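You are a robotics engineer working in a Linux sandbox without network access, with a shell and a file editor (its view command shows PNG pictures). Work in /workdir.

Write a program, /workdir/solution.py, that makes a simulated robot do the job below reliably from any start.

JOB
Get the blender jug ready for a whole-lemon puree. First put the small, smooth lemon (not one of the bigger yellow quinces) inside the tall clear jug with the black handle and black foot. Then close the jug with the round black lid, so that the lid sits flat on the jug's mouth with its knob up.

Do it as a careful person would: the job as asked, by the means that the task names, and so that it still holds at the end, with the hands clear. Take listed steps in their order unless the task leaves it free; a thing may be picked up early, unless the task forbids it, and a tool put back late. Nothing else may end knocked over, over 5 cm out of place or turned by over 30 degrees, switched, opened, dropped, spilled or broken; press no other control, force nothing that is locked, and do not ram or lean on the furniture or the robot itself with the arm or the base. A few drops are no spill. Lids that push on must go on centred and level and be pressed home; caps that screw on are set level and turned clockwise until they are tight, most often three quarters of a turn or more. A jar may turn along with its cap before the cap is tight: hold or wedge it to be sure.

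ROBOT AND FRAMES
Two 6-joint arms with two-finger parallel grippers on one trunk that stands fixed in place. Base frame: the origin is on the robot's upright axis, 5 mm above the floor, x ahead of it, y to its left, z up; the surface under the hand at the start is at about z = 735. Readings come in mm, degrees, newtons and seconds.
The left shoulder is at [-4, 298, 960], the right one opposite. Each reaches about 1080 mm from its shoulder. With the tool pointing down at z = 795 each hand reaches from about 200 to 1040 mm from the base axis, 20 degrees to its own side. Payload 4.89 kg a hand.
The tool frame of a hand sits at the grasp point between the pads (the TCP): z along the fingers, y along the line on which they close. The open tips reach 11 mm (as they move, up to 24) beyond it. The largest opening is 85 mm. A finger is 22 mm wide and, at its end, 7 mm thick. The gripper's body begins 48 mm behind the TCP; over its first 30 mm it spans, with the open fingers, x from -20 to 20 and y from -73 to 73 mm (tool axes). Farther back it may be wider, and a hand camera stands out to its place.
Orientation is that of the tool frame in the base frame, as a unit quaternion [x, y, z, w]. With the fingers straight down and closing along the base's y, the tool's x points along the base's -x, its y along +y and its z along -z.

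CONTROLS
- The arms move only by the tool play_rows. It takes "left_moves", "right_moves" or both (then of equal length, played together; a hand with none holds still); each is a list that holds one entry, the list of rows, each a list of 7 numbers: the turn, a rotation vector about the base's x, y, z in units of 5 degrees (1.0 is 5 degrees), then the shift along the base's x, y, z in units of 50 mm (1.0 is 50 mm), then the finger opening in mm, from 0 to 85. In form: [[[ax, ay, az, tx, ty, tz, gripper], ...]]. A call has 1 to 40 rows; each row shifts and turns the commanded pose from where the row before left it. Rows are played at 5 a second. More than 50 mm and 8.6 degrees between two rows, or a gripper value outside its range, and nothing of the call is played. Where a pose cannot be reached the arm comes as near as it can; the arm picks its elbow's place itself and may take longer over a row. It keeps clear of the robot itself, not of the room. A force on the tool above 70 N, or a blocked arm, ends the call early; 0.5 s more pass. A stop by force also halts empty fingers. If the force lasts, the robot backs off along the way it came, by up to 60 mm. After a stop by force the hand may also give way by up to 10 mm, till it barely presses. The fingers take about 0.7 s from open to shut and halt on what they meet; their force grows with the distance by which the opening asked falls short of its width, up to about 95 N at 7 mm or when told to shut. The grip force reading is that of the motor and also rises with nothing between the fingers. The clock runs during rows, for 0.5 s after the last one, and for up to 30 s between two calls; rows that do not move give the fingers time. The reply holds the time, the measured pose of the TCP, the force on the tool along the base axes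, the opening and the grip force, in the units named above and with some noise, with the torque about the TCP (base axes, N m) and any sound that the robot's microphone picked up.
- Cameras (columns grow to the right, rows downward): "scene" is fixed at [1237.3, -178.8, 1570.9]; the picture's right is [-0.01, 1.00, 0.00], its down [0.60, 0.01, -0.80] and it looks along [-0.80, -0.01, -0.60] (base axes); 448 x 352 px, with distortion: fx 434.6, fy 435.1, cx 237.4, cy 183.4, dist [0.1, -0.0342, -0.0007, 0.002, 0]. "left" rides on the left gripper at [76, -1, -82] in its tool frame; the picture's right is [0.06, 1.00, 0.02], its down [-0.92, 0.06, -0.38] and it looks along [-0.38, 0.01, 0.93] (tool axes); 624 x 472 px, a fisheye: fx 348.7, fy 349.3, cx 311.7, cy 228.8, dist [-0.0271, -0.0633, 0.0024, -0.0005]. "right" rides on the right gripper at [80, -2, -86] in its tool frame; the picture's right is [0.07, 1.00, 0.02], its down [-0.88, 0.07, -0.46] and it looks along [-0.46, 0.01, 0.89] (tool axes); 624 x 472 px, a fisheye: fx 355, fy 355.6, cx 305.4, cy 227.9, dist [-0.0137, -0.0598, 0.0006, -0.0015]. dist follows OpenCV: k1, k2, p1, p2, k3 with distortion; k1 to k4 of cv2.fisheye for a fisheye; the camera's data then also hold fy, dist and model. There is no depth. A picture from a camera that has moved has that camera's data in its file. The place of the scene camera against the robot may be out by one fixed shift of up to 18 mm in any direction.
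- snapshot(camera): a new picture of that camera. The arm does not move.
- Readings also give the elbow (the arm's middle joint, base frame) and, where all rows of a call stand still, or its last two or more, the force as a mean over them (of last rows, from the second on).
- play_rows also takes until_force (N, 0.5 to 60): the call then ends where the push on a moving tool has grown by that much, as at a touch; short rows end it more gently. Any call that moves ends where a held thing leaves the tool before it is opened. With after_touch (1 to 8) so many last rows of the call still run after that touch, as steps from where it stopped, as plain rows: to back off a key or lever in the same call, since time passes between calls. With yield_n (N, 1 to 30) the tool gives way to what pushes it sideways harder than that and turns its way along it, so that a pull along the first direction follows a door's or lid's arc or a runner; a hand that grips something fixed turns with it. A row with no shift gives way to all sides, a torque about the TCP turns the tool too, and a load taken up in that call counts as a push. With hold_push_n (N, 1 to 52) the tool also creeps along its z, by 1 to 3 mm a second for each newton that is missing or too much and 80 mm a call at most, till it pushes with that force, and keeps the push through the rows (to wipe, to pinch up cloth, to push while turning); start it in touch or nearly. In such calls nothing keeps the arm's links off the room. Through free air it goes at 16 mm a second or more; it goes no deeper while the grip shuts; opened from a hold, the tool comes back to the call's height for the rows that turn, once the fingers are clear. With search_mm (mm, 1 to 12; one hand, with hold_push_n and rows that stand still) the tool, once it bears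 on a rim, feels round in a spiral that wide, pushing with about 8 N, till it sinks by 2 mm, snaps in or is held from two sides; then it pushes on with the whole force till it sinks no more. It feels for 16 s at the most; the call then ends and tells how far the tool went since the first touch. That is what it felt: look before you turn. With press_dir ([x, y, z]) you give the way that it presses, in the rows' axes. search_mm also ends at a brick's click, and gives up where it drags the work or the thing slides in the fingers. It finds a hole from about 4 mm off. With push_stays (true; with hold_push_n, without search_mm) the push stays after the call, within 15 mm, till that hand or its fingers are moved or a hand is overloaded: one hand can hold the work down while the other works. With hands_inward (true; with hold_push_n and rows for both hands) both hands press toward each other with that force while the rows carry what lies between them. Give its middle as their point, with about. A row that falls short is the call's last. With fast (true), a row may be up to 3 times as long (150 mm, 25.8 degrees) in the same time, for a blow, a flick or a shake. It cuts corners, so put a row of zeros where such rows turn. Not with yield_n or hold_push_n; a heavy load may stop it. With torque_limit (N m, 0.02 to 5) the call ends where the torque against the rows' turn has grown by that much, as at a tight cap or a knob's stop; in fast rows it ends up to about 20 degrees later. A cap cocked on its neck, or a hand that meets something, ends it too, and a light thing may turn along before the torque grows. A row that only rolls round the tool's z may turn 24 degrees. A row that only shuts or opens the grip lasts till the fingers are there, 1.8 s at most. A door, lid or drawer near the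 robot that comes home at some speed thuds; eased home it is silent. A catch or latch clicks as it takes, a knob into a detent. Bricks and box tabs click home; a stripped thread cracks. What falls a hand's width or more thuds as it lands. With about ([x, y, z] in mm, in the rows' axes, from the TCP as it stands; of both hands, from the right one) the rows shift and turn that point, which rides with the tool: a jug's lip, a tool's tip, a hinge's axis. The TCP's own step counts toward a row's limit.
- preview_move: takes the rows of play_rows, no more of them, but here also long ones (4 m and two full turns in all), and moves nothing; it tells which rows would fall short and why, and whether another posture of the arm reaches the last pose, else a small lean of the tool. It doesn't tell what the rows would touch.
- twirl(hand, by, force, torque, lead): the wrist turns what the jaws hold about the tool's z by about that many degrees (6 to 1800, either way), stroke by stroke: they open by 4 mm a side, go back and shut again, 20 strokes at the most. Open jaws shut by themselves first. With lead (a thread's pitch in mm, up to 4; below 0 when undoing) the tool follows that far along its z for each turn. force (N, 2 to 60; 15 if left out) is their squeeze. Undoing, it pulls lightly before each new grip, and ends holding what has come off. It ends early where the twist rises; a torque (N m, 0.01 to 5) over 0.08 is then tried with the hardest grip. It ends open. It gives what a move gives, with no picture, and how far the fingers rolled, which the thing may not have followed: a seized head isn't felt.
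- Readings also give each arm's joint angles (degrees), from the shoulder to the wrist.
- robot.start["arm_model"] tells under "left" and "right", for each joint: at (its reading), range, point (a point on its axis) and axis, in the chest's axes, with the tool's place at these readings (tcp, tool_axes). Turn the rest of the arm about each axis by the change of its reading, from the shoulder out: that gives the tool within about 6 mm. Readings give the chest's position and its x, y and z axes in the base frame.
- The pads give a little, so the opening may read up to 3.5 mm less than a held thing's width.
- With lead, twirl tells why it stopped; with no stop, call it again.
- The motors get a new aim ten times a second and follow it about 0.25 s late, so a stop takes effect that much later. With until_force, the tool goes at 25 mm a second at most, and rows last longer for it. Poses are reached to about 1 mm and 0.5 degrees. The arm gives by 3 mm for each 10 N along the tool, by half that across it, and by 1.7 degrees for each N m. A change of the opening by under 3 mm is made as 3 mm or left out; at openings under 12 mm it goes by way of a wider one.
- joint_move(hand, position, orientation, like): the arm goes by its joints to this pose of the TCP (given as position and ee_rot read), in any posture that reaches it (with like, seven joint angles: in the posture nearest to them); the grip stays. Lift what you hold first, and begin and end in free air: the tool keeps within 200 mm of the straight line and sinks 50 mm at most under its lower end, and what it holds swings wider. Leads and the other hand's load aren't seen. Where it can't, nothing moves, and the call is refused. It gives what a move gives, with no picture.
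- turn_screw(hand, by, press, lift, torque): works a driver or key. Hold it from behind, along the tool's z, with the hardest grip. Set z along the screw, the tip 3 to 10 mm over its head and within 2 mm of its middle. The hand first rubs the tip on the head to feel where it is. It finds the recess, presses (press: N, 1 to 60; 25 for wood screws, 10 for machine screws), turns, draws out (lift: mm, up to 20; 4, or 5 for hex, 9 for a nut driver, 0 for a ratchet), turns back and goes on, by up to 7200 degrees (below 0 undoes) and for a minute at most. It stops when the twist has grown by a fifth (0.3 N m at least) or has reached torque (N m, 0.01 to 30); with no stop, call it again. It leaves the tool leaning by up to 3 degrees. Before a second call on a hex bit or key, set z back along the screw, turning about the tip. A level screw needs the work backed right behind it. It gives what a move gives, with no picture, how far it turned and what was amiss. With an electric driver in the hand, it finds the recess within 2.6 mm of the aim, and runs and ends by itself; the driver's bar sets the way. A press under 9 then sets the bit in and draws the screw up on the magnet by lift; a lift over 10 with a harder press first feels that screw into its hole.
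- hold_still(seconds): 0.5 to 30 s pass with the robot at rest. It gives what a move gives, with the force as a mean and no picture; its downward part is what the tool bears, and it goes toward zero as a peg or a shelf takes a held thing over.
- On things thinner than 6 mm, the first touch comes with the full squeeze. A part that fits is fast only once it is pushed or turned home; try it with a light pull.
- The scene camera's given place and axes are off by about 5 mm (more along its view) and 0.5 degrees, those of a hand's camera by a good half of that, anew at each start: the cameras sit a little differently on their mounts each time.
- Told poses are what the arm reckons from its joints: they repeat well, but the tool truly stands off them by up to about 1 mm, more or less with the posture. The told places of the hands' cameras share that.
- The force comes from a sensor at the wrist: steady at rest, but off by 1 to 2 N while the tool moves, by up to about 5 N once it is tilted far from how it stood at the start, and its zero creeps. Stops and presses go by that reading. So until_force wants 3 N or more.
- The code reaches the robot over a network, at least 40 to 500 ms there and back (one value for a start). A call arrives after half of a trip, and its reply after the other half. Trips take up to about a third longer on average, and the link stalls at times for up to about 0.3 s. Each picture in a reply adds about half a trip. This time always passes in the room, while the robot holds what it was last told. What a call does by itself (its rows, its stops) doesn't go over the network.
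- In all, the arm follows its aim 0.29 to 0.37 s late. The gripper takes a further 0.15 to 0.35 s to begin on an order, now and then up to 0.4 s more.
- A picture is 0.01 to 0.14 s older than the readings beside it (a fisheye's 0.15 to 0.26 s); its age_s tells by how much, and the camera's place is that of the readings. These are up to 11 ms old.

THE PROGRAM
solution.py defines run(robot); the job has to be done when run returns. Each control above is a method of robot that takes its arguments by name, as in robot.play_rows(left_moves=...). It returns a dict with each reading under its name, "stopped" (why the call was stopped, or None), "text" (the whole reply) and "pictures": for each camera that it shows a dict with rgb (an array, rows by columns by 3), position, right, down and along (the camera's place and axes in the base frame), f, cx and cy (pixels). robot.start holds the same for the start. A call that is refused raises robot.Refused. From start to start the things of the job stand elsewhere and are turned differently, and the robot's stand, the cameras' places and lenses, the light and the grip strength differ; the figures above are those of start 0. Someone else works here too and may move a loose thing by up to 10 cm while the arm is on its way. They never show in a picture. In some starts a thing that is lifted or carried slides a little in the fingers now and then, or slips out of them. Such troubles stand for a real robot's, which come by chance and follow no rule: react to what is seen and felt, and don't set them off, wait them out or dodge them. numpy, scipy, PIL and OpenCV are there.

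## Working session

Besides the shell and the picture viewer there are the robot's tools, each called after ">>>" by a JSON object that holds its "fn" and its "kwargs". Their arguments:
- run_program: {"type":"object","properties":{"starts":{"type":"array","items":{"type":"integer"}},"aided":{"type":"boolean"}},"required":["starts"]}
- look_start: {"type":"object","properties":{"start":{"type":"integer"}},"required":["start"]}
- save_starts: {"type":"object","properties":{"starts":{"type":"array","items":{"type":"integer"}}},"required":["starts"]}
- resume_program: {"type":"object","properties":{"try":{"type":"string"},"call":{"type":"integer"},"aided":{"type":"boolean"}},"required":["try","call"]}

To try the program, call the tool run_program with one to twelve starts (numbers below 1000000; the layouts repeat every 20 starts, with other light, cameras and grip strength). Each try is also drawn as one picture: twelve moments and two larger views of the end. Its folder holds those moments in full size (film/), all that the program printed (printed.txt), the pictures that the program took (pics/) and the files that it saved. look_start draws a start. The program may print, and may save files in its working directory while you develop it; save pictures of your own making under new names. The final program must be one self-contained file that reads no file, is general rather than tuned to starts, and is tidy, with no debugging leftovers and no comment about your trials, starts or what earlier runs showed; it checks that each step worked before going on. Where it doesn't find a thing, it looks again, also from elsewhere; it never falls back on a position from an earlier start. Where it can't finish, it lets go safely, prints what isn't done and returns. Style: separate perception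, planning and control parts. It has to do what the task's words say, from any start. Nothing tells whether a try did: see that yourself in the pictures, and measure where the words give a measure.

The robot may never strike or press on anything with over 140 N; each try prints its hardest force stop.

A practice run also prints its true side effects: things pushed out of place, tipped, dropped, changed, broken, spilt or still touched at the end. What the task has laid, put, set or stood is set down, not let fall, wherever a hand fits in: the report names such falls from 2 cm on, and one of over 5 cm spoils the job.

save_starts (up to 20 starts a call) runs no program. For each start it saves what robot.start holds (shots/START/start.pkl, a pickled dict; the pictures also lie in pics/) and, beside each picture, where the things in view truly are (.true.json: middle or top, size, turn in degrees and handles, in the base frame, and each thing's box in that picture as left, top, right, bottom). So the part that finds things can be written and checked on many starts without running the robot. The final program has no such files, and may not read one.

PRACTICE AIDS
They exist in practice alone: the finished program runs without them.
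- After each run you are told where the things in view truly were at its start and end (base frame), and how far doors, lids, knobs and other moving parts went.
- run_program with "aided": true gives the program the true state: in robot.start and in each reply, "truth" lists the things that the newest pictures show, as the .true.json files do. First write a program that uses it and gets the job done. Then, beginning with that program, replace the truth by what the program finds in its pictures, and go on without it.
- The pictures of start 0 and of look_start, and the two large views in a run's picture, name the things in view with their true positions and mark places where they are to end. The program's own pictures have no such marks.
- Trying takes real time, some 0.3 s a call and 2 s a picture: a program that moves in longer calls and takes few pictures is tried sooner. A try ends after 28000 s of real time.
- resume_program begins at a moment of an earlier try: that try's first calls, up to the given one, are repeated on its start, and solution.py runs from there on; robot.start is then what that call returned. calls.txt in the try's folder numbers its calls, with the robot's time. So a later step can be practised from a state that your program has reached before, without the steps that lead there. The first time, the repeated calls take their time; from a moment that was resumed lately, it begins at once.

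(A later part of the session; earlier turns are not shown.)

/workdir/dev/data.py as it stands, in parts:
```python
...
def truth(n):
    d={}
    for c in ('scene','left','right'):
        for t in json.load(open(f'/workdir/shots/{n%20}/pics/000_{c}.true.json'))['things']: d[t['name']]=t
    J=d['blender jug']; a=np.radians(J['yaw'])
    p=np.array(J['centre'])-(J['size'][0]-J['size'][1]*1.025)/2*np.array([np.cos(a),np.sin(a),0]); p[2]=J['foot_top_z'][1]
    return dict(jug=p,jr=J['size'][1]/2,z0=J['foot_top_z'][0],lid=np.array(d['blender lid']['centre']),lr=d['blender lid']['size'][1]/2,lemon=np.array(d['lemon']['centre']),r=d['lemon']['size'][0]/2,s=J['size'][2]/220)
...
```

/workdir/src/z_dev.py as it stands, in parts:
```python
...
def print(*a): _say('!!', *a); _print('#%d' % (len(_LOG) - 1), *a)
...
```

```bash
cd /workdir && cat src/e_task.py; cat build.sh; cat src/z_dev.py
```

```text
# ----------------------------------------------------------------------------
# The job
# ----------------------------------------------------------------------------

ATTEMPTS = 10
CLUTTER_HEIGHT = 4.8   # in lid radii: an empty hand this high over the worktop clears its bottles
LOAD_DEPTH = 45.0      # how much lower than the hand a load hangs
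BULGE = 1.07           # how much wider a held lemon is across the grip
# Where each hand looks from (ahead, and to its own side); one set after the other.
SURVEY_STATIONS = (((340, 200), (620, 260)),
                   ((420, 520), (660, 400), (580, 170), (300, 230)))
# Where the tool stands, in its own axes, from a thing that it measures.
MOUTH_VIEWS = ((-38, -35, -140), (-38, 35, -140))
FRUIT_VIEWS = ((10, 90, -320), (10, -90, -320), (-100, 0, -320))
LID_VIEWS = ((20, -60, -310), (20, 60, -310))
SEATED_LID_VIEWS = ((0, -45, -120), (0, 45, -120))


class Job:
    def __init__(self, robot):
        readings = dict(robot.start)
        self.arms = {hand: Arm(robot, readings, hand) for hand in HANDS}
        self.survey_height = max(arm.pose.position[2] for arm in self.arms.values())
        self.safe_height = self.survey_height
        self.first_shots = {hand: Shot(robot.start["pictures"][hand], arm.pose, arm.opening)
                            for hand, arm in self.arms.items()}
        self.surveys = 0
        self.views = []
        self.not_lemons = []
        self.worktop = self.mouth = self.jug = self.lemon = self.lid = None
        self.lid_rest = self.lid_in_tool = None

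    def persist(self, step):
        """Try a step until it has worked, with a new look round after each trouble."""
        for attempt in range(ATTEMPTS):
            try:
                if attempt or not self.views:
                    self.back_off()
                    self.survey()
                step()
                return True
            except Trouble as trouble:
                print(f"Trouble: {trouble}.")
        return False

    def finish(self):
        """Set down whatever is still held, and leave the hands open and high up."""
        for _ in range(3):
            try:
                self.back_off()
                if self.laden_arm():
                    self.set_down(self.laden_arm())
                for arm in self.arms.values():
                    self.park(arm)
                return
            except Trouble as trouble:
                print(f"Trouble: {trouble}.")

    # Getting about

    def other(self, arm):
        return self.arms[OTHER[arm.hand]]

    def laden_arm(self):
        return next((arm for arm in self.arms.values() if arm.load), None)

    def choose_arm(self, *points):
        """The arm that best reaches the points, the first above all. The other one makes room."""
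        def drawback(arm):
            return ([pose_down_on(arm.chain, point) is None for point in points],
                    level_distance(arm.chain.shoulder, points[0]))
        arm = min(self.arms.values(), key=drawback)
        self.park(self.other(arm))
        return arm

    def travel(self, arm, pose):
        arm.move(*route(arm.chain, arm.pose, pose, self.safe_height))

    def park(self, arm):
        """Go to the arm's own side. A load stays over the worktop."""
        ahead = max(self.mouth.centre[0], 500.0) if arm.load else 380.0
        pose = raised(arm.chain, Pose(np.array([ahead, 480.0 * SIDE[arm.hand], 0.0]), tool_rotation()),
                      self.safe_height + 30)
        if arm.short_of(pose) > 10:
            self.travel(arm, pose)

    def back_off(self):
        for arm in self.arms.values():
            arm.withdraw()
        for arm in self.arms.values():
            if arm.load or SIDE[arm.hand] * arm.pose.position[1] < 80:
                self.park(arm)
            if not arm.load and arm.grip < FULL_OPENING:
                arm.set_grip(FULL_OPENING)

    def set_down(self, arm):
        if not arm.chain.reaches(arm.load.rest):
            arm = self.hand_over(arm)
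        self.park(self.other(arm))
        self.travel(arm, arm.load.rest.offset([0, 0, -APPROACH]))
        arm.put_down(arm.load.rest.offset([0, 0, 8]))
        arm.withdraw()

    # Looking

    def survey(self):
        """Look over the worktop. The lid, being plainest, gives its height and the blender's size."""
        self.views = []
        for arm in (arm for arm in self.arms.values() if not arm.load):
            shots = []
            for ahead, aside in SURVEY_STATIONS[self.surveys % len(SURVEY_STATIONS)]:
                station = Pose(np.array([ahead, SIDE[arm.hand] * aside, 0.0]), tool_rotation())
                self.travel(arm, raised(arm.chain, station, self.survey_height))
                shots.append(arm.shoot())
            if arm.hand in self.first_shots:
                shots.append(self.first_shots.pop(arm.hand))
                arm.mount = mount_error(shots)
            self.views += [shot.view(arm.mount) for shot in shots]
        self.surveys += 1
        if self.laden_arm():
            return
        lid = find_lid(self.views, self.survey_height - np.arange(640, 300, -20))
        if self.lid is None:
            self.lid = require(lid, "the lid is not in sight")
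            self.worktop = lid.centre[2] - LID_EDGE_HEIGHT * lid.radius
            self.safe_height = self.worktop + CLUTTER_HEIGHT * lid.radius + LOAD_DEPTH
        elif lid and abs(lid.radius / self.lid.radius - 1) < 0.12:
            self.lid = replace(lid, radius=self.lid.radius)

    def look_over(self, arm, point, offsets):
        """Views of a point from above; none if it is too far off."""
        views = []
        for pose in poses_over(arm.chain, point, offsets, self.safe_height - LOAD_DEPTH):
            self.travel(arm, pose)
            views.append(arm.look())
            if arm.load:
                self.hide_lemon(arm, views[-1])
        return views

    def measure_mouth(self, arm, guess):
        """The jug's mouth near the guess, seen from right above, and these views; else None."""
        for _ in range(3):
            views = self.look_over(arm, guess.centre, MOUTH_VIEWS)
            if not views:
                break
            near = track_mouth(views, guess, self.worktop)
            if level_distance(near.centre, guess.centre) < 20:
                mouth = measure_disc(views, near, GLASS_EDGE, 25.0)
                return (mouth, views) if is_mouth(views, mouth, self.worktop, self.lid.radius) else None
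            if near.support < 0.35:
                break
            guess = near
        return None

    def locate_jug(self, arm=None):
        """Measure the jug anew. Returns whether the lemon lies in the jug."""
        height = self.worktop + JUG_HEIGHT * self.lid.radius
        guesses = [Disc(at_height(foot, height), MOUTH_RADIUS * self.lid.radius)
                   for foot, _ in find_jug_feet(self.views, self.worktop, self.lid.radius, worktop_plan())]
        for guess in ([self.mouth] if self.mouth else []) + guesses:
            found = self.measure_mouth(arm or self.choose_arm(guess.centre), guess)
            if found:
                self.mouth, views = found
                self.jug = jug_points(self.mouth, find_handle(views, self.mouth), self.worktop)
                return holds_lemon(views, self.mouth, self.worktop)
        raise Trouble("the jug is not in sight")

    def jug_foot(self):
        return at_height(self.mouth.centre, self.worktop + FOOT_HEIGHT * self.lid.radius)

    def watch_jug(self, watcher, *keep_clear):
        """Post the free hand beside the jug, which the laden one will hardly see. Returns its view."""
        self.travel(watcher, pose_aside(watcher.chain, watcher.hand, [self.jug_foot(), *keep_clear], self.safe_height))
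        return watcher.look()

    def check_jug(self, watcher, reference):
        require(looks_unchanged(reference, watcher.look(), self.jug_foot(), self.mouth.radius), "the jug has moved")

    def locate_lemon(self):
        """Find the lemon. Returns the arm that is to take it, and that arm's views of it."""
        radius = LEMON_RADIUS * self.mouth.radius / MOUTH_RADIUS
        guesses = likely_lemons(self.views, self.worktop, radius, worktop_plan())
        guesses.sort(key=lambda ball: sum(level_distance(ball.centre, place) < 40 for place in self.not_lemons))
        for _ in range(7):
            guess = require(guesses, "the lemon is not in sight").pop(0)
            arm = self.choose_arm(guess.centre, self.mouth.centre)
            views = self.look_over(arm, guess.centre, FRUIT_VIEWS)
            fruit = likely_lemons(views, self.worktop, radius, local_plan(guess.centre, 170.0)) if views else []
            for near in fruit[:1]:
                self.lemon = measure_ball(views, near, PEEL_EDGE, 25.0)
                if level_distance(near.centre, guess.centre) > 50:
                    guesses.insert(0, near)
                elif lemon_doubt(views, self.lemon, self.worktop, radius) < 0.85:
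                    return arm, views
            self.not_lemons.append(guess.centre)
        raise Trouble("the lemon is not in sight")

    def measure_lid(self, arm):
        for _ in range(3):
            guess = Disc(self.lid.centre, self.lid.radius)
            views = self.look_over(arm, guess.centre, SEATED_LID_VIEWS if self.covers_mouth(guess) else LID_VIEWS)
            require(views, "the lid is too far off to look at")
            near = track_disc(views[-1], guess, LID_EDGE, 130.0)
            lid = fit_outline(measure_disc(views, near, LID_EDGE, 25.0), views, LID_EDGE,
                              [10, 10, 10, 3, 0.15, 0.15], (8.0, 4.0, 2.0))
            require(is_lid(views, lid), "the lid is no longer where it was")
            self.lid = lid
            if level_distance(lid.centre, guess.centre) < 35:
                return
        raise Trouble("the lid keeps moving")

    def covers_mouth(self, lid):
        return np.linalg.norm(lid.centre - self.mouth.centre) < lid.radius

    def lemon_in_hand(self, arm, view):
        """The lemon as it sits between the fingers, or None."""
        seen = track_ball(view, Ball(arm.pose.to_base(LEMON_IN_TOOL), self.lemon.radius), 18.0)
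        return seen if seen.support > 0.55 and looks_yellow(view, seen) else None

    def hide_lemon(self, arm, view):
        held = require(self.lemon_in_hand(arm, view), "the lemon is not to be seen in the fingers")
        view.hide(held.outline(view.position)[0])

    # The lemon

    def fill_jug(self):
        if self.locate_jug():
            return
        arm, reference = self.laden_arm(), None
        if not arm:
            arm, views = self.locate_lemon()
            if pose_down_on(arm.chain, self.mouth.centre):
                reference = self.aim_at_jug(arm, self.lemon.centre)
            self.take_lemon(arm, views)
        if not pose_down_on(arm.chain, self.mouth.centre):
            arm, reference = self.hand_over(arm), None
        self.lower_lemon(arm, reference or self.aim_at_jug(arm))
        require(self.locate_jug(arm), "the lemon is not in the jug")

    def aim_at_jug(self, arm, *keep_clear):
        """Measure the jug with the hand that is to fill it. Returns the other hand's view of the jug."""
        self.park(self.other(arm))
        self.locate_jug(arm)
        return self.watch_jug(self.other(arm), *keep_clear)

    def take_lemon(self, arm, views):
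        lemon = self.lemon
        clutter = clutter_points(views + best_views(self.views, lemon, 3), lemon, self.worktop)
        grasp = require(plan_lemon_grasp(arm.chain, lemon, np.vstack([clutter, self.jug]), self.worktop),
                        "the lemon is out of reach")
        arm.set_grip(lemon_opening(lemon))
        self.travel(arm, grasp.offset([0, 0, -APPROACH]))
        seen = track_ball(arm.look(), lemon, 20.0)
        require(seen.support > 0.45 and np.linalg.norm(seen.centre - lemon.centre) < 10, "the lemon has moved")
        grasp = grasp.shifted(seen.centre - lemon.centre)
        arm.feel_toward(grasp, 6)
        require(arm.short_of(grasp) < 8, "something is in the fingers' way")
        require(self.lemon_in_hand(arm, arm.look()), "the lemon is not between the fingers")
        arm.grip_gently(2 * lemon.radius)
        if not arm.grips():
            arm.release(lemon_opening(lemon))
            raise Trouble("the fingers missed the lemon")
        arm.load = Load(arm.pose, lemon_opening(lemon))
        before = arm.look()
        arm.move(arm.pose.offset([0, 0, -30]), step=6.0)
        if leaves_came_along(before, arm.look()):
            arm.put_down(arm.load.rest)
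            raise Trouble("a twig was caught with the lemon")
        arm.withdraw()
        return arm

    def hand_over(self, giver):
        """Pass the lemon to the other hand, which is returned."""
        taker, load = self.other(giver), giver.load
        offered, taking = handover_poses(giver.hand, self.safe_height + 20)
        self.park(taker)
        self.travel(giver, offered)
        taker.set_grip(load.release)
        self.travel(taker, taking.offset([0, 0, -APPROACH]))
        views = [giver.look(), taker.look()]
        held = require(self.lemon_in_hand(giver, views[0]), "the lemon is not to be seen in the fingers")
        taking = Pose(refine_ball(views, held).centre, taking.rotation).offset(-LEMON_IN_TOOL)
        taker.feel_toward(taking, 6)
        require(taker.short_of(taking) < 8, "the other hand did not get round the lemon")
        width = BULGE * 2 * held.radius
        taker.grip_gently(width)
        if not taker.grips():
            taker.release(load.release)
            raise Trouble("the other hand missed the lemon")
        giver.release(load.release)
        taker.load, taker.way_out = load, None
        giver.way_out = giver.pose.offset([0, 0, -APPROACH])
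        taker.grip_gently(width)
        giver.withdraw()
        return taker

    def lower_lemon(self, arm, reference):
        """Take the lemon as deep into the mouth as the hand fits, and let go there."""
        at_rim = require(pose_down_on(arm.chain, self.mouth.centre), "the jug is out of reach")
        self.travel(arm, at_rim.shifted(60 * UP))
        self.check_jug(self.other(arm), reference)
        opening = arm.opening + 10
        if arm.feel_toward(at_rim.shifted(-entry_depth(self.mouth, opening, at_rim.lean) * UP), 4):
            require(arm.pose.position[2] < self.mouth.centre[2], "the lemon met something over the jug's mouth")
            arm.move(arm.pose.shifted(10 * UP))
        self.check_jug(self.other(arm), reference)
        arm.release(opening)
        if self.lemon_in_hand(arm, arm.look()):
            arm.move(at_rim.shifted(10 * UP), step=8.0)
            arm.set_grip(FULL_OPENING)
        arm.withdraw()

    # The lid

    def close_jug(self):
        arm = self.laden_arm() or self.choose_arm(self.lid.centre, self.mouth.centre)
        watcher, reference = self.other(arm), None
        if not arm.load:
            self.measure_lid(arm)
            if sits_flat(self.lid, self.mouth):
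                return
            if not self.covers_mouth(self.lid):
                require(self.locate_jug(arm), "the lemon is not in the jug")
                reference = self.watch_jug(watcher, self.lid.centre)
                reference.hide(self.lid.outline(reference.position)[0])
            self.take_lid(arm)
        if reference is None:
            self.park(arm)
            require(self.locate_jug(watcher), "the lemon is not in the jug")
            reference = self.watch_jug(watcher)
        self.seat_lid(arm, reference)
        self.measure_lid(arm)
        require(sits_flat(self.lid, self.mouth), "the lid does not sit flat")

    def take_lid(self, arm):
        """Feel for the lid's face beside the knob, so that the pads cover the whole knob, and lift the lid."""
        lid = self.lid
        lean = require(pose_down_on(arm.chain, self.mouth.centre), "the jug is out of reach").lean
        grasp = require(plan_lid_grasp(arm.chain, lid, lean, self.jug, self.worktop), "the lid is out of reach")
        arm.set_grip(knob_opening(lid))
        self.travel(arm, grasp.shifted(50 * lid.normal))
        self.lid = track_disc(arm.look(), lid, LID_EDGE, 20.0)
        shift = self.lid.centre - lid.centre
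        require(self.lid.support > 0.5 and np.linalg.norm(shift) < 12, "the lid has moved")
        grasp = grasp.shifted(shift)
        arm.move(grasp.shifted(35 * lid.normal))
        touched = arm.feel_toward(grasp.shifted(-12 * lid.normal), 4)
        require(touched and arm.short_of(grasp) < 12, "the finger tips did not come down beside the knob")
        closing_swing = tip_reach(KNOB_WIDTH * lid.radius) - tip_reach(arm.opening)
        arm.move(arm.pose.shifted((closing_swing + 0.5) * lid.normal))
        self.lift_lid(arm)

    def lift_lid(self, arm):
        """Grip the knob, raise the lid a little and draw it clear of the jug. If it slides, it is put back."""
        grasp, opening, knob_width = arm.pose, arm.grip, KNOB_WIDTH * self.lid.radius
        self.lid_in_tool = self.lid.moved(grasp.inverse())
        require(np.linalg.norm(self.see_lid_in_tool(arm)) < 8, "the lid has moved")
        aside = np.zeros(3)
        if not self.covers_mouth(self.lid):
            aside = shift_clear(self.lid, self.mouth, self.jug)
            self.lid_rest = grasp.shifted(aside)
        arm.set_grip(knob_width)
        arm.set_grip(0)
        if not arm.grips() or abs(arm.opening - knob_width) > 12:
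            arm.release(opening)
            raise Trouble("the fingers missed the knob")
        arm.load = Load(self.lid_rest, opening)
        arm.withdraw()
        if self.see_lid_in_tool(arm)[2] > 3:
            arm.put_down(grasp)
            raise Trouble("the lid slid in the fingers")
        if aside.any():
            arm.move(arm.pose.shifted(aside), step=12.0)

    def see_lid_in_tool(self, arm):
        """See how the lid sits between the fingers. Returns how far (tool axes) it has shifted there."""
        view, expected = arm.look(), self.lid_in_tool
        seen = fit_tilted_lid([view], expected.moved(arm.pose))
        require(is_lid([view], seen), "the lid is not to be seen between the fingers")
        self.lid_in_tool = seen.moved(arm.pose.inverse())
        return self.lid_in_tool.centre - expected.centre

    def seat_lid(self, arm, reference):
        lean = arm.load.rest.lean
        self.travel(arm, seating_pose(arm.chain, self.mouth, self.lid_in_tool, lean).shifted(36 * UP))
        self.lid = seated_lid(self.mouth, self.lid)
        self.check_jug(self.other(arm), reference)
        self.see_lid_in_tool(arm)
        seat = seating_pose(arm.chain, self.mouth, self.lid_in_tool, lean)
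        arm.move(seat.shifted(22 * UP), step=8.0)
        require(arm.feel_toward(seat.shifted(-8 * UP), 5), "the lid met no jug")
        if arm.short_of(seat) > 5:
            arm.press_down(20, search_mm=8)
        else:
            arm.press_down(20)
        require(arm.pose.position[2] < seat.position[2] + 7, "the lid did not go into the mouth")
        arm.release(arm.load.release)
        arm.withdraw()


def run(robot):
    job = Job(robot)
    filled = job.persist(job.fill_jug)
    closed = filled and job.persist(job.close_jug)
    job.finish()
    if closed:
        print("Done: the lemon is in the jug and the lid sits flat on its mouth.")
    elif filled:
        print("Not done: the lemon is in the jug, but the lid is not seated.")
    else:
        print("Not done: the lemon is not in the jug, and the jug is not closed.")
#!/bin/sh
cd /workdir; if [ "$1" = final ]; then cat src/[a-e]_*.py > solution.py; else cat src/[a-e]_*.py src/z_dev.py > solution.py; fi; python3 -c "import solution"; rm -rf __pycache__


# ---- development wrapper (never part of the final file)
import pickle as _pk, traceback as _tb, time as _time
np.set_printoptions(precision=1, suppress=True)
_LOG = []; _TRUTH = {}; _TXT = []
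def _say(*a): _TXT.append(' '.join(str(x) for x in a))
class _Rec:
    def __init__(s, robot):
        s.r = robot; s.start = robot.start; s.Refused = robot.Refused; s.note('start', {}, robot.start)
    def note(s, name, kw, rep):
        for t in rep.get('truth') or []:
            if isinstance(t, dict) and 'centre' in t:
                o = _TRUTH.get(t['name'])
                if t['name'] in ('lid', 'jar lid', 'bottle cap', 'screw cap', 'wooden spoon', 'quince') and o and np.linalg.norm(np.subtract(o['centre'], t['centre'])) > 70: o = None
                if o and (np.linalg.norm(np.subtract(o['centre'], t['centre'])) > 2.5) and (t['name'] not in ('lemon', 'blender lid') or not any(a.load for a in _JOB[0].arms.values())):
                    _say('     ~moved', t['name'], np.subtract(t['centre'], o['centre']), t.get('tilt'))
                _TRUTH[t['name']] = t
        d = {k: v for k, v in rep.items() if k != 'pictures'}
        d['pictures'] = {c: {k: v for k, v in p.items() if k != 'rgb'} for c, p in (rep.get('pictures') or {}).items()}
        _LOG.append((name, kw, d))
        if name == 'play_rows':
            h = 'left' if 'left_moves' in kw else 'right'
            _say('  #%d' % (len(_LOG) - 1), h[0], np.array(rep[h + '_position']), 'F', rep[h + '_contact_force'], 'o %.0f' % kw[h + '_moves'][0][0][6], rep[h + '_opening'], rep[h + '_finger_force'], {k: v for k, v in kw.items() if 'moves' not in k} or '', rep['stopped'] or '', rep.get('heard') or '')
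        elif name == 'snapshot': _say('  #%d' % (len(_LOG) - 1), 'snap', kw['camera'])
    def __getattr__(s, name):
        def call(**kw):
            rep = getattr(s.r, name)(**kw); s.note(name, kw, rep); return rep
        return call
def _true(name):
    t = _TRUTH.get(name)
    if not t: return None
    p = np.array(t['centre'], float)
    if name == 'blender jug':
        a = np.radians(t['yaw']); p -= (t['size'][0] - t['size'][1] * 1.025) / 2 * np.array([np.cos(a), np.sin(a), 0]); p[2] = t['foot_top_z'][1]
    return p
def _show(x):
    if isinstance(x, (Disc, Ball)):
        ts = [(n, _true(n)) for n in (('lemon',) if isinstance(x, Ball) else ('blender jug', 'blender lid')) if _true(n) is not None]
        e = min(((np.linalg.norm(x.centre - p), n[-3:], x.centre - p) for n, p in ts), default=None, key=lambda q: q[0])
        return '<%s r%.1f s%.2f%s%s>' % (x.centre, x.radius, x.support, ' t%.1f' % x.tilt if isinstance(x, Disc) else '', ' err %s %s' % e[1:] if e and e[0] < 150 else '')
    if isinstance(x, Pose):
        a, _, z = x.rotation.as_matrix().T
        return '<%s cam %.0f from %.0f lean %.0f>' % (x.position, azimuth_of(a), azimuth_of(-z), np.degrees(np.arccos(-z[2])))
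    if isinstance(x, (list, tuple)): return '[' + ', '.join(_show(y) for y in x[:4]) + ']'
    if isinstance(x, (float, np.floating)): return '%.2f' % x
    return str(x)
def _wrap(name):
    f = globals()[name]
    def g(*a, **k):
        _DEPTH[0] += 1
        try: r = f(*a, **k)
        finally: _DEPTH[0] -= 1
        if not _DEPTH[0]: _say(name, _show(r))
        return r
    globals()[name] = g
_DEPTH = [0]; _JOB = []
for _n in 'mount_error find_lid find_jug_feet measure_disc track_mouth track_disc is_mouth holds_lemon likely_lemons measure_ball lemon_doubt plan_lemon_grasp track_ball refine_ball leaves_came_along fit_outline fit_tilted_lid plan_lid_grasp looks_unchanged sits_flat shift_clear find_handle entry_depth free_spots measure_lid measure_mouth'.split():
    if _n in globals(): _wrap(_n)
_init = Job.__init__
def _new_init(s, robot): _JOB[:] = [s]; _init(s, robot)
Job.__init__ = _new_init
_print = print
def print(*a): _say('!!', *a); _print('#%d' % (len(_LOG) - 1), *a)
_run = run
def run(robot):
    _LOG.clear(); _TRUTH.clear(); _TXT.clear(); t0 = _time.process_time()
    try: _run(_Rec(robot))
    except Exception: _say(_tb.format_exc()); _print('CRASH', _tb.format_exc()[-300:])
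    finally:
        if not getattr(robot, 'replay', False) is True:
            _pk.dump(_LOG, open('log.pkl', 'wb')); open('trace.txt', 'w').write('\n'.join(_TXT) + '\n')
        _print('cpu %.0f' % (_time.process_time() - t0))
```

```bash
cd /workdir && sed -n 72,310p src/b_perception.py
```

```text
        return self.rgb.min(axis=2) * self.brightness / np.maximum(self.rgb.max(axis=2), 1)

    @cached_property
    def shade(self):
        """Steps up by the same amount behind tinted glass, on any background."""
        return -np.log(self.rgb.mean(axis=2) + 15)

    @cached_property
    def green(self):
        return np.log((self.rgb[..., 1] + 25) / (self.rgb[..., 0] + 25))

    @cached_property
    def yellow(self):
        """About 0 on the worktop, whatever the colour of the light."""
        ratio = np.log((self.rgb[..., :2].min(axis=2) + 25) / (self.rgb[..., 2] + 25))
        yellow = np.clip(ratio - 3.5 * np.maximum(self.green - 0.07, 0), -0.1, 1.3)
        return yellow - np.median(yellow[self.brightness > 0.75])

    @cached_property
    def peel(self):
        """Yellow and light together: glare does not hide a fruit, and shadows do not pass for one."""
        peel = self.yellow + np.log(self.rgb[..., :2].min(axis=2) + 25)
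        return peel - np.median(peel[self.brightness > 0.75])


@dataclass
class Shot:
    """A hand camera's picture, with the pose and opening of that hand."""
    picture: dict
    tool: Pose
    opening: float

    def view(self, mount):
        view = View(self.picture)
        view.position += self.tool.rotation.apply(mount)
        view.hide_gripper(self.tool, self.opening)
        return view


def mount_error(shots):
    """How far (tool axes) a hand camera truly sits from its told place, judged by the open finger pads."""
    sightings = [(View(shot.picture), shot.tool, shot.opening) for shot in shots]

    def contrast(errors):
        best = 0.0
        for view, tool, opening in sightings:
            face, back, tip = opening / 2, opening / 2 + 7.5, tip_reach(opening) - 0.7
            edges = [([10, face + 1.5, tip], [10, back - 1.5, tip], [0.85, 0, 0.55]),
                     ([8, face, tip], [-10, face, tip], [0, -1, 0]),
                     ([-12, face, tip - 3], [-12, face, tip - 28], [0, -1, 0]),
                     ([10, back, tip - 2], [10, back, tip - 7], [0, 1, 0])]
            shades = []
            for gap in (-0.6, 0.6):
                points = np.vstack([(np.linspace(a, b, 6) + gap * np.array(outward)) * [1, side, 1]
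                                    for a, b, outward in edges for side in (-1, 1)])
                shades.append(view.sample("shade", tool.to_base(points) - tool.rotation.apply(errors)[:, None]))
            best = np.fmax(best, shades[0] - shades[1])
        return np.tanh(best).mean(axis=1)

    error = np.zeros(3)
    for span, count in ((12.0, 25), (2.0, 17)):
        errors = error + box_points(*[np.linspace(-span, span, count)] * 3)
        scores = contrast(errors)
        error = errors[np.argmax(scores)]
    return error if scores.max() > 0.35 else np.zeros(3)


@dataclass
class Disc:
    """A circle in space: the lid's edge or the jug's mouth."""
    centre: np.ndarray
    radius: float
    slope: np.ndarray = field(default_factory=lambda: np.zeros(2))
    support: float = 0.0

    @property
    def normal(self):
        return unit([*self.slope, 1.0])

    @property
    def tilt(self):
        return np.degrees(np.arctan(np.linalg.norm(self.slope)))

    def outline(self, eye, count=120):
        outward = heading(np.arange(count) * 360 / count)[:, :2] @ plane_axes(self.normal)
        return self.centre + self.radius * outward, outward

    def misfit(self, eye, rays):
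        depth = (self.centre - eye) @ self.normal / (rays @ self.normal)
        return np.linalg.norm(eye + depth[:, None] * rays - self.centre, axis=1) - self.radius

    def changed(self, change):
        return Disc(self.centre + change[:3], self.radius + change[3], self.slope + change[4:])

    def moved(self, pose):
        normal = pose.rotation.apply(self.normal)
        return Disc(pose.to_base(self.centre), self.radius, normal[:2] / normal[2])


@dataclass
class Ball:
    """A fruit."""
    centre: np.ndarray
    radius: float
    support: float = 0.0

    def outline(self, eye, count=72):
        sight = self.centre - eye
        ratio = min(self.radius ** 2 / (sight @ sight), 0.9)
        outward = heading(np.arange(count) * 360 / count)[:, :2] @ plane_axes(unit(sight))
        return self.centre - ratio * sight + self.radius * np.sqrt(1 - ratio) * outward, outward

    def misfit(self, eye, rays):
        return np.linalg.norm(np.cross(rays, self.centre - eye), axis=1) - self.radius

    def changed(self, change):
        return Ball(self.centre + change[:3], self.radius + change[3])


@dataclass(frozen=True)
class Edge:
    """How an outline shows: a layer that is higher inside by at least a step.

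    A glass rim shows as several steps of either sign, of which the outermost counts,
    and is lost wherever the eye looks at the wall below it from outside.
    """
    layer: str
    step: float
    roughness: float
    glass: bool = False


LID_EDGE = Edge("shade", 0.15, 0.8)
GLASS_EDGE = Edge("shade", 0.016, 0.8, glass=True)
PEEL_EDGE = Edge("peel", 0.07, 1.3)        # a fruit among shadows and leaves
YELLOW_EDGE = Edge("yellow", 0.07, 1.3)    # the lemon against the fingers or the jug's floor


def edge_rays(view, shape, edge, reach):
    """Rays to the steps found across the shape's outline, and how many places were in view."""
    points, outward = shape.outline(view.position)
    pixel = np.linalg.norm(shape.centre - view.position) / view.focal[0]
    count = int(np.ceil(max(2 * reach / pixel, 4))) + 3
    offsets = np.arange(-count, count + 1) * pixel / 2
    along = unit(np.roll(points, 1, axis=0) - np.roll(points, -1, axis=0))
    probes = points[:, None] + offsets[:, None] * outward[:, None]
    profile = np.mean([view.sample(edge.layer, probes + k * pixel * along[:, None])
                       for k in (-1.5, 0, 1.5)], axis=0)
    seen = ~np.isnan(profile).any(axis=1)
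    if edge.glass:
        seen &= np.sum((view.position - points) * outward, axis=1) < 0
    steps, offsets = profile[seen, :-6] - profile[seen, 6:], offsets[3:-3]
    best = np.argmax(steps, axis=1)
    if edge.glass:
        steps = np.abs(steps)
        clear = steps > np.maximum(edge.step, 0.25 * steps.max(axis=1, keepdims=True))
        peaks = clear & (steps == ndimage.maximum_filter1d(steps, 5, mode="constant", cval=np.inf))
        best = np.argmax(peaks * np.arange(len(offsets)), axis=1)
    rows, inner = np.arange(len(best)), np.clip(best, 1, len(offsets) - 2)
    before, peak, after = (steps[rows, inner + k] for k in (-1, 0, 1))
    place = offsets[inner] + pixel / 4 * (before - after) / np.minimum(before - 2 * peak + after, -1e-6)
    found = (best == inner) & (peak > edge.step)
    hits = points[seen] + place[:, None] * outward[seen]
    return unit(hits[found] - view.position), int(seen.sum())


def fit_outline(shape, views, edge, leeway, reaches=(6.0, 5.0, 4.0, 3.0)):
    """Fit a shape to its outline in the views. Leeway says how sure each parameter already is."""
    leeway = np.asarray(leeway, float)
    scales = [max(edge.roughness, 0.8 * np.linalg.norm(shape.centre - v.position) / v.focal[0])
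              for v in views]
    change, fitted = np.zeros(len(leeway)), shape
    for reach in reaches:
        found = [edge_rays(view, fitted, edge, reach) for view in views]

        def misfits(candidate):
            return np.concatenate([candidate.misfit(view.position, rays) / scale
                                   for view, (rays, _), scale in zip(views, found, scales)])

        def residuals(amounts):
            errors = misfits(shape.changed(amounts * leeway))
            return np.r_[np.sign(errors) * np.sqrt(np.log1p(errors ** 2)), amounts]

        change = least_squares(residuals, change, max_nfev=30).x
        fitted = shape.changed(change * leeway)
    in_view = max(sum(count for _, count in found), 0.35 * len(shape.outline(views[0].position)[0]))
    return replace(fitted, support=float(np.sum(np.abs(misfits(fitted)) < 1.5) / in_view))


def search_circle(view, edge, centre, normal, radii, window):
    """The best circle in a plane within a window round the centre: (centre, radius, score)."""
    cell = max(1.0, np.linalg.norm(centre - view.position) / view.focal[0])
    half = int((window + max(radii)) / cell) + 3
    steps = np.arange(-half, half + 1) * cell
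    grid = np.stack(np.meshgrid(steps, steps, indexing="ij"), axis=-1)
    points = centre + grid @ plane_axes(normal)
    image = ndimage.gaussian_filter(view.sample(edge.layer, points), 1.0, truncate=2.0)
    slopes = np.nan_to_num(np.array(np.gradient(image)))
    slopes /= np.linalg.norm(slopes, axis=0) + edge.step / 2
    distance = np.linalg.norm(grid, axis=-1)
    best = (centre, radii[0], -1.0)
    for radius in radii:
        crop = slice(half - int(radius / cell) - 2, half + int(radius / cell) + 3)
        ring = np.maximum(1 - np.abs(distance[crop, crop] - radius) / cell, 0)
        kernel = -unit(grid[crop, crop]) * (ring / ring.sum())[..., None]
        score = sum(cv2.filter2D(slopes[k], -1, kernel[..., k], borderType=cv2.BORDER_CONSTANT)
                    for k in range(2))
        score[distance > window] = -1
        at = np.unravel_index(np.argmax(score), score.shape)
        if score[at] > best[2]:
            best = (points[at], float(radius), float(score[at]))
    return best


class PlanView:
    """A level grid on which the layers of several views are merged."""

    def __init__(self, low, high, cell):
        self.cell = cell
        xs, ys = (np.arange(a, b, cell) for a, b in zip(low[:2], high[:2]))
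        self.points = box_points(xs, ys, [0]).reshape(len(xs), len(ys), 3)

    def merge(self, views, layer, height):
        """The layer at that height; steep and near views count most. NaN where unseen."""
        points = self.points + height * UP
        total, weights = 0.0, 0.0
        for view in views:
            values = view.sample(layer, points)
            distance = np.linalg.norm(points - view.position, axis=-1)
            weight = ~np.isnan(values) * ((view.position[2] - height) / distance) ** 4 / distance
            total, weights = total + weight * np.nan_to_num(values), weights + weight
        return np.where(weights > 0, total / np.maximum(weights, 1e-30), np.nan)

    def ring_mean(self, image, inner, outer, facing=None):
        """The mean over a ring round each cell, or over the sixth of it at an azimuth."""
        steps = np.arange(-int(outer / self.cell), int(outer / self.cell) + 1) * self.cell
        offsets = box_points(steps, steps, [0]).reshape(len(steps), len(steps), 3)
        distance = np.linalg.norm(offsets, axis=-1)
        kernel = ((distance >= inner) & (distance <= outer)).astype(float)
```

```bash
cd /workdir && cat dev/rp.py dev/calls.py dev/data.py dev/mont.py dev/s4.py; ls runs/057_start252 runs/057_start252/pics | head -40; cat runs/057_start252/printed.txt | head -30; head -30 runs/057_start252/calls.txt
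```

```text
from t1 import *
import log as lg
class Run:
    def __init__(s, run):
        s.name = run; s.L = lg.load(run); s.n = int(run.split('start')[1]); s.T = truth(s.n); s.R = s.T['lr'] + 1.2; s.z0 = s.T['z0']
        s.snaps = [i for i, l in enumerate(s.L) if l[0] == 'snapshot']; s.trace = open(f'/workdir/runs/{run}/trace.txt').read().split('\n')
        m = [np.array(l.split('[')[1].split(']')[0].split(), float) for l in s.trace if l.startswith('mount_error')]
        s.mount = dict(zip(HANDS, m)); s.start = s.L[0][2]
    def view(s, n, cam=None):
        c, p = lg.pic(s.L, n, cam); st = next(d for _, _, d in s.L[n::-1] if c + '_position' in d)
        tool = Pose(np.array(st[c + '_position']), Rotation.from_quat(st[c + '_ee_rot']))
        v = Shot(p, tool, st[c + '_opening']).view(s.mount[c]); v.tool = tool; v.hand = c; v.opening = st[c + '_opening']; return v
    def at(s, word):
        """trace call numbers just before lines that start with word"""
        out, n = [], 0
        for l in s.trace:
            if l.startswith('  #'): n = int(l.split()[0][1:])
            elif l.startswith(word): out.append(n)
        return out
    def before(s, n, k): return [s.view(i) for i in [j for j in s.snaps if j <= n][-k:]]
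    def survey(s): return [s.view(0, h) for h in HANDS] + [s.view(i) for i in s.snaps if i <= s.at('find_lid')[0]]
    def true(s, name, n):
        for _, _, d in s.L[n::-1]:
            for t in d.get('truth') or []:
                if isinstance(t, dict) and t['name'] == name: return np.array(t['centre'], float)
import glob,json,os,sys
run=sys.argv[1]; a,b=int(sys.argv[2]),int(sys.argv[3])
L=[l.split() for l in open(f'/workdir/runs/{run}/calls.txt')]
pics=sorted(glob.glob(f'/workdir/runs/{run}/pics/*.json'))[3:]
k=0;t0=0;out=[]
for l in L:
    t=float(l[1])
    if l[3]=='snapshot':
        j=json.load(open(pics[k])); out.append('\n%s:%s%s'%(l[0],os.path.basename(pics[k])[:5],[round(x) for x in j['position']])); k+=1
    else: out.append('%s(%.1f)'%(l[0],t-t0))
    t0=t
print(' '.join(out[a-1:b]))
import pickle,glob,json,numpy as np
def truth(n):
    d={}
    for c in ('scene','left','right'):
        for t in json.load(open(f'/workdir/shots/{n%20}/pics/000_{c}.true.json'))['things']: d[t['name']]=t
    J=d['blender jug']; a=np.radians(J['yaw'])
    p=np.array(J['centre'])-(J['size'][0]-J['size'][1]*1.025)/2*np.array([np.cos(a),np.sin(a),0]); p[2]=J['foot_top_z'][1]
    return dict(jug=p,jr=J['size'][1]/2,z0=J['foot_top_z'][0],lid=np.array(d['blender lid']['centre']),lr=d['blender lid']['size'][1]/2,lemon=np.array(d['lemon']['centre']),r=d['lemon']['size'][0]/2,s=J['size'][2]/220)
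def snaps(run,tag):
    return [(f.split('_')[-2],pickle.load(open(f,'rb'))) for f in sorted(glob.glob(f'/workdir/runs/{run}/snap*_{tag}.pkl'))]
def start(n): return pickle.load(open(f'/workdir/shots/{n}/start.pkl','rb'))
S6=[1,2,3,4,8,11,13,15,18,19]
import sys,cv2,numpy as np
out,cols=sys.argv[1],int(sys.argv[2]); fs=sys.argv[3:]
ims=[cv2.resize(cv2.imread(f),(624,472)) for f in fs]
for im,f in zip(ims,fs): cv2.putText(im,f[-40:],(3,465),0,.45,(0,255,255),1)
while len(ims)%cols: ims.append(np.zeros_like(ims[0]))
cv2.imwrite(out,np.vstack([np.hstack(ims[i:i+cols]) for i in range(0,len(ims),cols)]),[1,92])
from rp import *
import glob,re
rows=[]
for d in sorted(glob.glob('../runs/0[1245]*/trace.txt')):
    run=d.split('/')[-2]
    if run<'018': continue
    r=Run(run); n=0; last=None
    yaw=[t['yaw'] for _,_,dd in r.L for t in dd.get('truth') or [] if isinstance(t,dict) and t['name']=='blender jug']
    if not yaw: continue
    for l in r.trace:
        if l.startswith('  #'): n=int(l.split()[0][1:])
        elif l.startswith('measure_disc'): last=l
        elif l.startswith('is_mouth True'):
            c=np.array(last.split('[')[1].split(']')[0].split(),float); R_=float(re.search(r' r([\d.]+)',last).group(1))
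            vs=r.before(n,2); st=next(x for _,_,x in r.L[n::-1] if 'left_finger_force' in x)
            a=find_handle(vs,Disc(c,R_)); rows.append(((a-yaw[0]+180)%360-180,run,n,vs[0].hand,vs[0].opening,st[vs[0].hand+'_finger_force']>3,yaw[0]))
free=[x for x in rows if not x[5]]
print(len(free),np.percentile([abs(x[0]) for x in free],[50,90,95,99]))
bad=[x for x in free if abs(x[0])>8]; print(len(bad),'laden bad',sum(abs(x[0])>8 for x in rows if x[5]),'of',len(rows)-len(free))
for x in bad[:25]: print('%.0f %s %d %s o%.0f %s yaw %.0f'%x)
runs/057_start252:
calls.txt
film
film.png
pics
printed.txt
solution.py

runs/057_start252/pics:
000_left.json
000_left.png
000_right.json
000_right.png
000_scene.json
000_scene.png
002_left.json
002_left.png
005_left.json
005_left.png
007_right.json
007_right.png
010_right.json
010_right.png
014_left.json
014_left.png
017_left.json
017_left.png
020_left.json
020_left.png
022_left.json
022_left.png
025_left.json
025_left.png
027_left.json
027_left.png
030_left.json
030_left.png
032_left.json
032_left.png
035_left.json
Trouble: the jug is not in sight.
Trouble: the jug is not in sight.
Trouble: the jug is not in sight.
Trouble: the jug is not in sight.
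Trouble: the jug is not in sight.
Trouble: the jug is not in sight.
Trouble: the jug is not in sight.
Trouble: the jug is not in sight.
Trouble: the jug is not in sight.
Trouble: the jug is not in sight.
Not done: the lemon is not in the jug, and the jug is not closed.
1 2.9 s play_rows
2 3.2 s snapshot
3 6.5 s play_rows
4 6.8 s snapshot
5 11.3 s play_rows
6 11.6 s snapshot
7 14.9 s play_rows
8 15.2 s snapshot
9 22.3 s play_rows
10 25.5 s play_rows
11 25.8 s snapshot
12 28.1 s play_rows
13 28.4 s snapshot
14 35.5 s play_rows
15 35.8 s snapshot
16 38.0 s play_rows
17 38.3 s snapshot
18 43.0 s play_rows
19 43.3 s snapshot
20 45.5 s play_rows
21 45.9 s snapshot
22 50.6 s play_rows
23 50.9 s snapshot
24 53.2 s play_rows
25 53.6 s snapshot
26 61.2 s play_rows
27 61.5 s snapshot
28 63.8 s play_rows
29 64.1 s snapshot
30 70.5 s play_rows
```

```bash
cd /workdir/dev && python3 calls.py 057_start252 1 70; echo; python3 calls.py 057_start254 1 70; python3 -c "
from data import *
print(truth(252));print(truth(254))"; cat ../runs/057_start252/pics/002_left.json; cat t1.py | head -30; cat log.py
```

```text
1(2.9) 
2:002_l[255, 204, 1173] 3(3.3) 
4:005_l[534, 264, 1173] 5(4.5) 
6:007_r[257, -200, 1176] 7(3.3) 
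8:010_r[537, -260, 1176] 9(7.1) 10(3.2) 
11:014_l[564, 13, 1165] 12(2.3) 
13:017_l[604, 69, 1165] 14(7.1) 
15:020_l[455, 568, 1164] 16(2.2) 
17:022_l[426, 630, 1165] 18(4.7) 
19:025_l[384, 590, 1165] 20(2.2) 
21:027_l[347, 648, 1165] 22(4.7) 
23:030_l[288, 603, 1165] 24(2.3) 
25:032_l[238, 653, 1164] 26(7.6) 
27:035_l[707, 211, 1165] 28(2.3) 
29:037_l[724, 280, 1164] 30(6.4) 
31:040_l[335, 524, 1174] 32(3.1) 
33:042_l[576, 404, 1174] 34(3.0) 
35:045_l[494, 174, 1173] 36(3.3) 
37:047_l[215, 234, 1173] 38(2.3) 
39:050_r[336, -520, 1176] 40(3.2) 
41:052_r[577, -398, 1177] 42(3.0) 
43:055_r[496, -170, 1177] 44(3.3) 
45:057_r[217, -230, 1175] 46(6.6) 47(3.7) 
48:061_l[564, 12, 1165] 49(2.3) 
50:064_l[607, 70, 1165] 51(7.2) 
52:067_l[456, 566, 1165] 53(2.3) 
54:069_l[426, 631, 1165] 55(4.7) 
56:072_l[399, 656, 1166] 57(2.2) 
58:074_l[353, 710, 1164] 59(5.0) 
60:077_l[312, 614, 1165] 61(2.3) 
62:079_l[264, 665, 1165] 63(7.6) 
64:082_l[697, 212, 1164] 65(2.3) 
66:084_l[715, 280, 1164] 67(6.8) 
68:087_l[255, 204, 1174] 69(3.3) 
70:089_l[536, 263, 1173]

1(2.2) 
2:002_l[258, 199, 1287] 3(3.1) 
4:005_l[537, 259, 1287] 5(3.4) 
6:007_r[264, -201, 1284] 7(3.2) 
8:010_r[544, -262, 1285] 9(7.2) 10(3.5) 
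11:014_l[299, 44, 1232] 12(2.2) 
13:017_l[356, 86, 1231] 14(5.5) 
15:020_l[277, -36, 1232] 16(2.2) 
17:022_l[338, -1, 1232] 18(5.0) 
19:025_l[239, -24, 1232] 20(2.2) 
21:027_l[302, 7, 1231] 22(9.3) 
23:030_l[633, 839, 1231] 24(2.2) 
25:032_l[589, 893, 1232] 26(4.2) 
27:035_l[611, 903, 1225] 28(2.2) 
29:037_l[563, 952, 1225] 30(4.5) 
31:040_l[586, 924, 1219] 32(2.1) 
33:042_l[535, 972, 1219] 34(7.2) 35(3.5) 
36:046_r[691, -565, 1230] 37(2.2) 
38:049_r[703, -496, 1229] 39(4.6) 
40:051_r[629, -518, 1229] 41(2.1) 
42:054_r[638, -449, 1230] 43(4.8) 
44:056_r[606, -569, 1230] 45(2.1) 
46:059_r[620, -500, 1229] 47(4.6) 
48:062_l[337, 520, 1288] 49(3.0) 
50:064_l[577, 399, 1287] 51(2.9) 
52:067_l[498, 169, 1287] 53(3.1) 
54:069_l[218, 229, 1288] 55(3.4) 
56:072_r[343, -522, 1284] 57(2.9) 
58:074_r[584, -401, 1286] 59(2.9) 
60:077_r[503, -172, 1285] 61(3.1) 
62:079_r[224, -232, 1284] 63(6.2) 64(3.1) 
65:083_l[299, 44, 1232] 66(2.2) 
67:085_l[355, 86, 1232] 68(4.7) 
69:088_l[271, 53, 1232] 70(2.2)
{'jug': array([625.2905538 ,  11.91115394, 869.        ]), 'jr': 64.5, 'z0': 675.0, 'lid': array([499., 210., 693.]), 'lr': 68.5, 'lemon': array([ 699., -419.,  703.]), 'r': 29.0, 's': 0.8818181818181818}
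{'jug': array([353.22466138,  28.63206889, 938.        ]), 'jr': 64.0, 'z0': 746.0, 'lid': array([353., 278., 764.]), 'lr': 67.5, 'lemon': array([ 702., -344.,  774.]), 'r': 28.5, 's': 0.8727272727272727}
{"position": [254.8, 203.9, 1173.3], "right": [0.0109, 0.9983, -0.058], "down": [0.893, 0.0163, 0.4498], "along": [0.45, -0.0567, -0.8913], "f": 366.0, "cx": 296.3, "cy": 235.8, "fy": 366.6, "dist": [-0.0247, -0.063, 0.0032, -0.0008], "model": "fisheye", "age_s": 0.178}import sys,time,glob; sys.path.insert(0,'/workdir/dev')
from data import *
exec(''.join(open(f).read() for f in sorted(glob.glob('/workdir/src/[a-e]_*.py'))))
np.set_printoptions(precision=1,suppress=True)
import pickle,glob,cv2,numpy as np
def load(run):
    L=pickle.load(open(f'/workdir/runs/{run}/log.pkl','rb'))
    fs=[f for f in sorted(glob.glob(f'/workdir/runs/{run}/pics/*.png')) if '/000_' not in f]; i=0
    for name,kw,d in L:
        for c,p in d['pictures'].items():
            if name=='start': p['file']=f'/workdir/runs/{run}/pics/000_{c}.png'
            elif i<len(fs):
                assert fs[i].endswith(c+'.png'); p['file']=fs[i]; i+=1
    return L
def pic(L,n,cam=None):
    d=L[n][2]; c=cam or list(d['pictures'])[0]; p=dict(d['pictures'][c]); p['rgb']=cv2.imread(p['file'])[...,::-1].copy(); return c,p
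if __name__=='__main__':
    import sys,os
    out,cols=sys.argv[1],int(sys.argv[2]); ims=[]; sc=float(os.environ.get('SC',0.7))
    if os.path.exists(out): os.remove(out)
    for a in sys.argv[3:]:
        run,ns=a.split(':'); L=load(run)
        for n in ns.split(','):
            im=cv2.resize(pic(L,int(n))[1]['rgb'][...,::-1],(int(624*sc),int(472*sc)),interpolation=cv2.INTER_AREA); cv2.putText(im,f'{run}:{n}',(3,12),0,.45,(0,255,255),1); ims.append(im)
    while len(ims)%cols: ims.append(np.zeros_like(ims[0]))
    cv2.imwrite(out,np.vstack([np.hstack(ims[i:i+cols]) for i in range(0,len(ims),cols)]),[1,92])
```

```bash
cd /workdir/dev && P=../runs/057_start252/pics; python3 mont.py /tmp/a.jpg 3 $P/000_scene.png $P/000_left.png $P/000_right.png $P/005_left.png $P/010_right.png $P/014_left.png; P=../runs/057_start254/pics; ls $P | head -24
```

```text
000_left.json
000_left.png
000_right.json
000_right.png
000_scene.json
000_scene.png
002_left.json
002_left.png
005_left.json
005_left.png
007_right.json
007_right.png
010_right.json
010_right.png
014_left.json
014_left.png
017_left.json
017_left.png
020_left.json
020_left.png
022_left.json
022_left.png
025_left.json
025_left.png
```

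View /tmp/a.jpg

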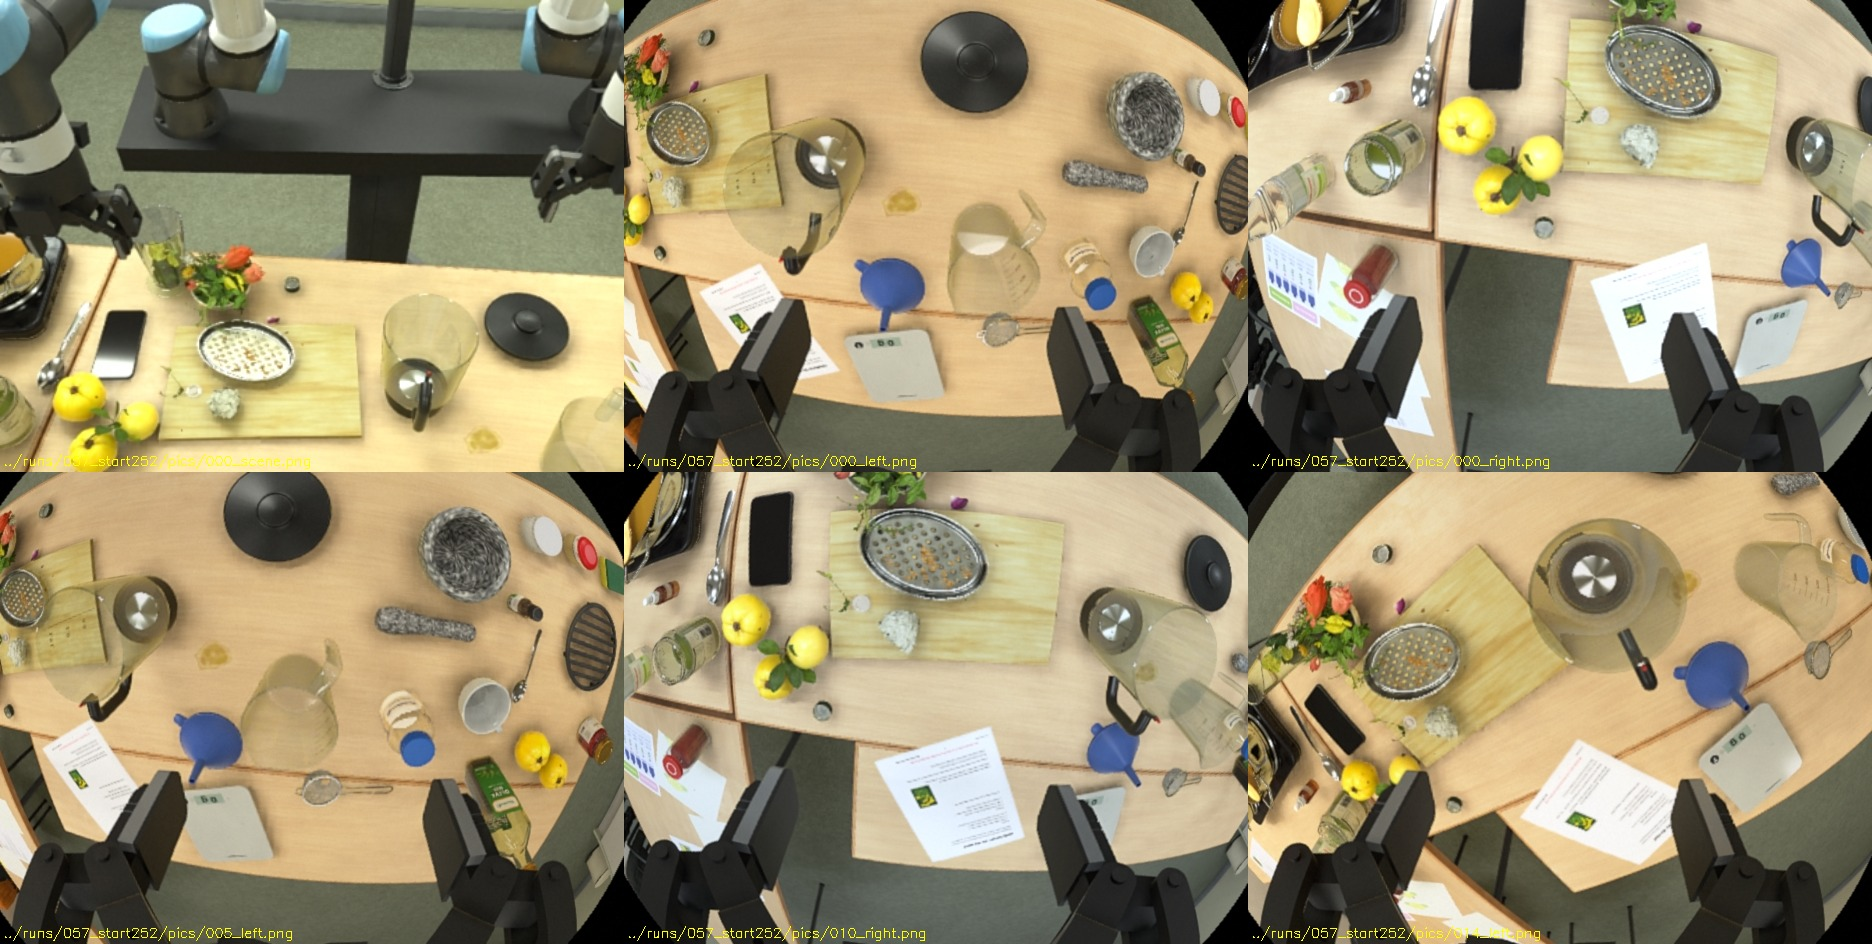

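>>> {"fn": "save_starts", "kwargs": {"starts": [250,251,252,253,254,255,256,257,258,259]}}

```text
shots/250: start.pkl, pics/000_scene.true.json, pics/000_right.true.json, pics/000_left.true.json
shots/251: start.pkl, pics/000_scene.true.json, pics/000_right.true.json, pics/000_left.true.json
shots/252: start.pkl, pics/000_scene.true.json, pics/000_right.true.json, pics/000_left.true.json
shots/253: start.pkl, pics/000_scene.true.json, pics/000_right.true.json, pics/000_left.true.json
shots/254: start.pkl, pics/000_scene.true.json, pics/000_right.true.json, pics/000_left.true.json
shots/255: start.pkl, pics/000_scene.true.json, pics/000_right.true.json, pics/000_left.true.json
shots/256: start.pkl, pics/000_scene.true.json, pics/000_right.true.json, pics/000_left.true.json
shots/257: start.pkl, pics/000_scene.true.json, pics/000_right.true.json, pics/000_left.true.json
shots/258: start.pkl, pics/000_scene.true.json, pics/000_right.true.json, pics/000_left.true.json
shots/259: start.pkl, pics/000_scene.true.json, pics/000_right.true.json, pics/000_left.true.json
```

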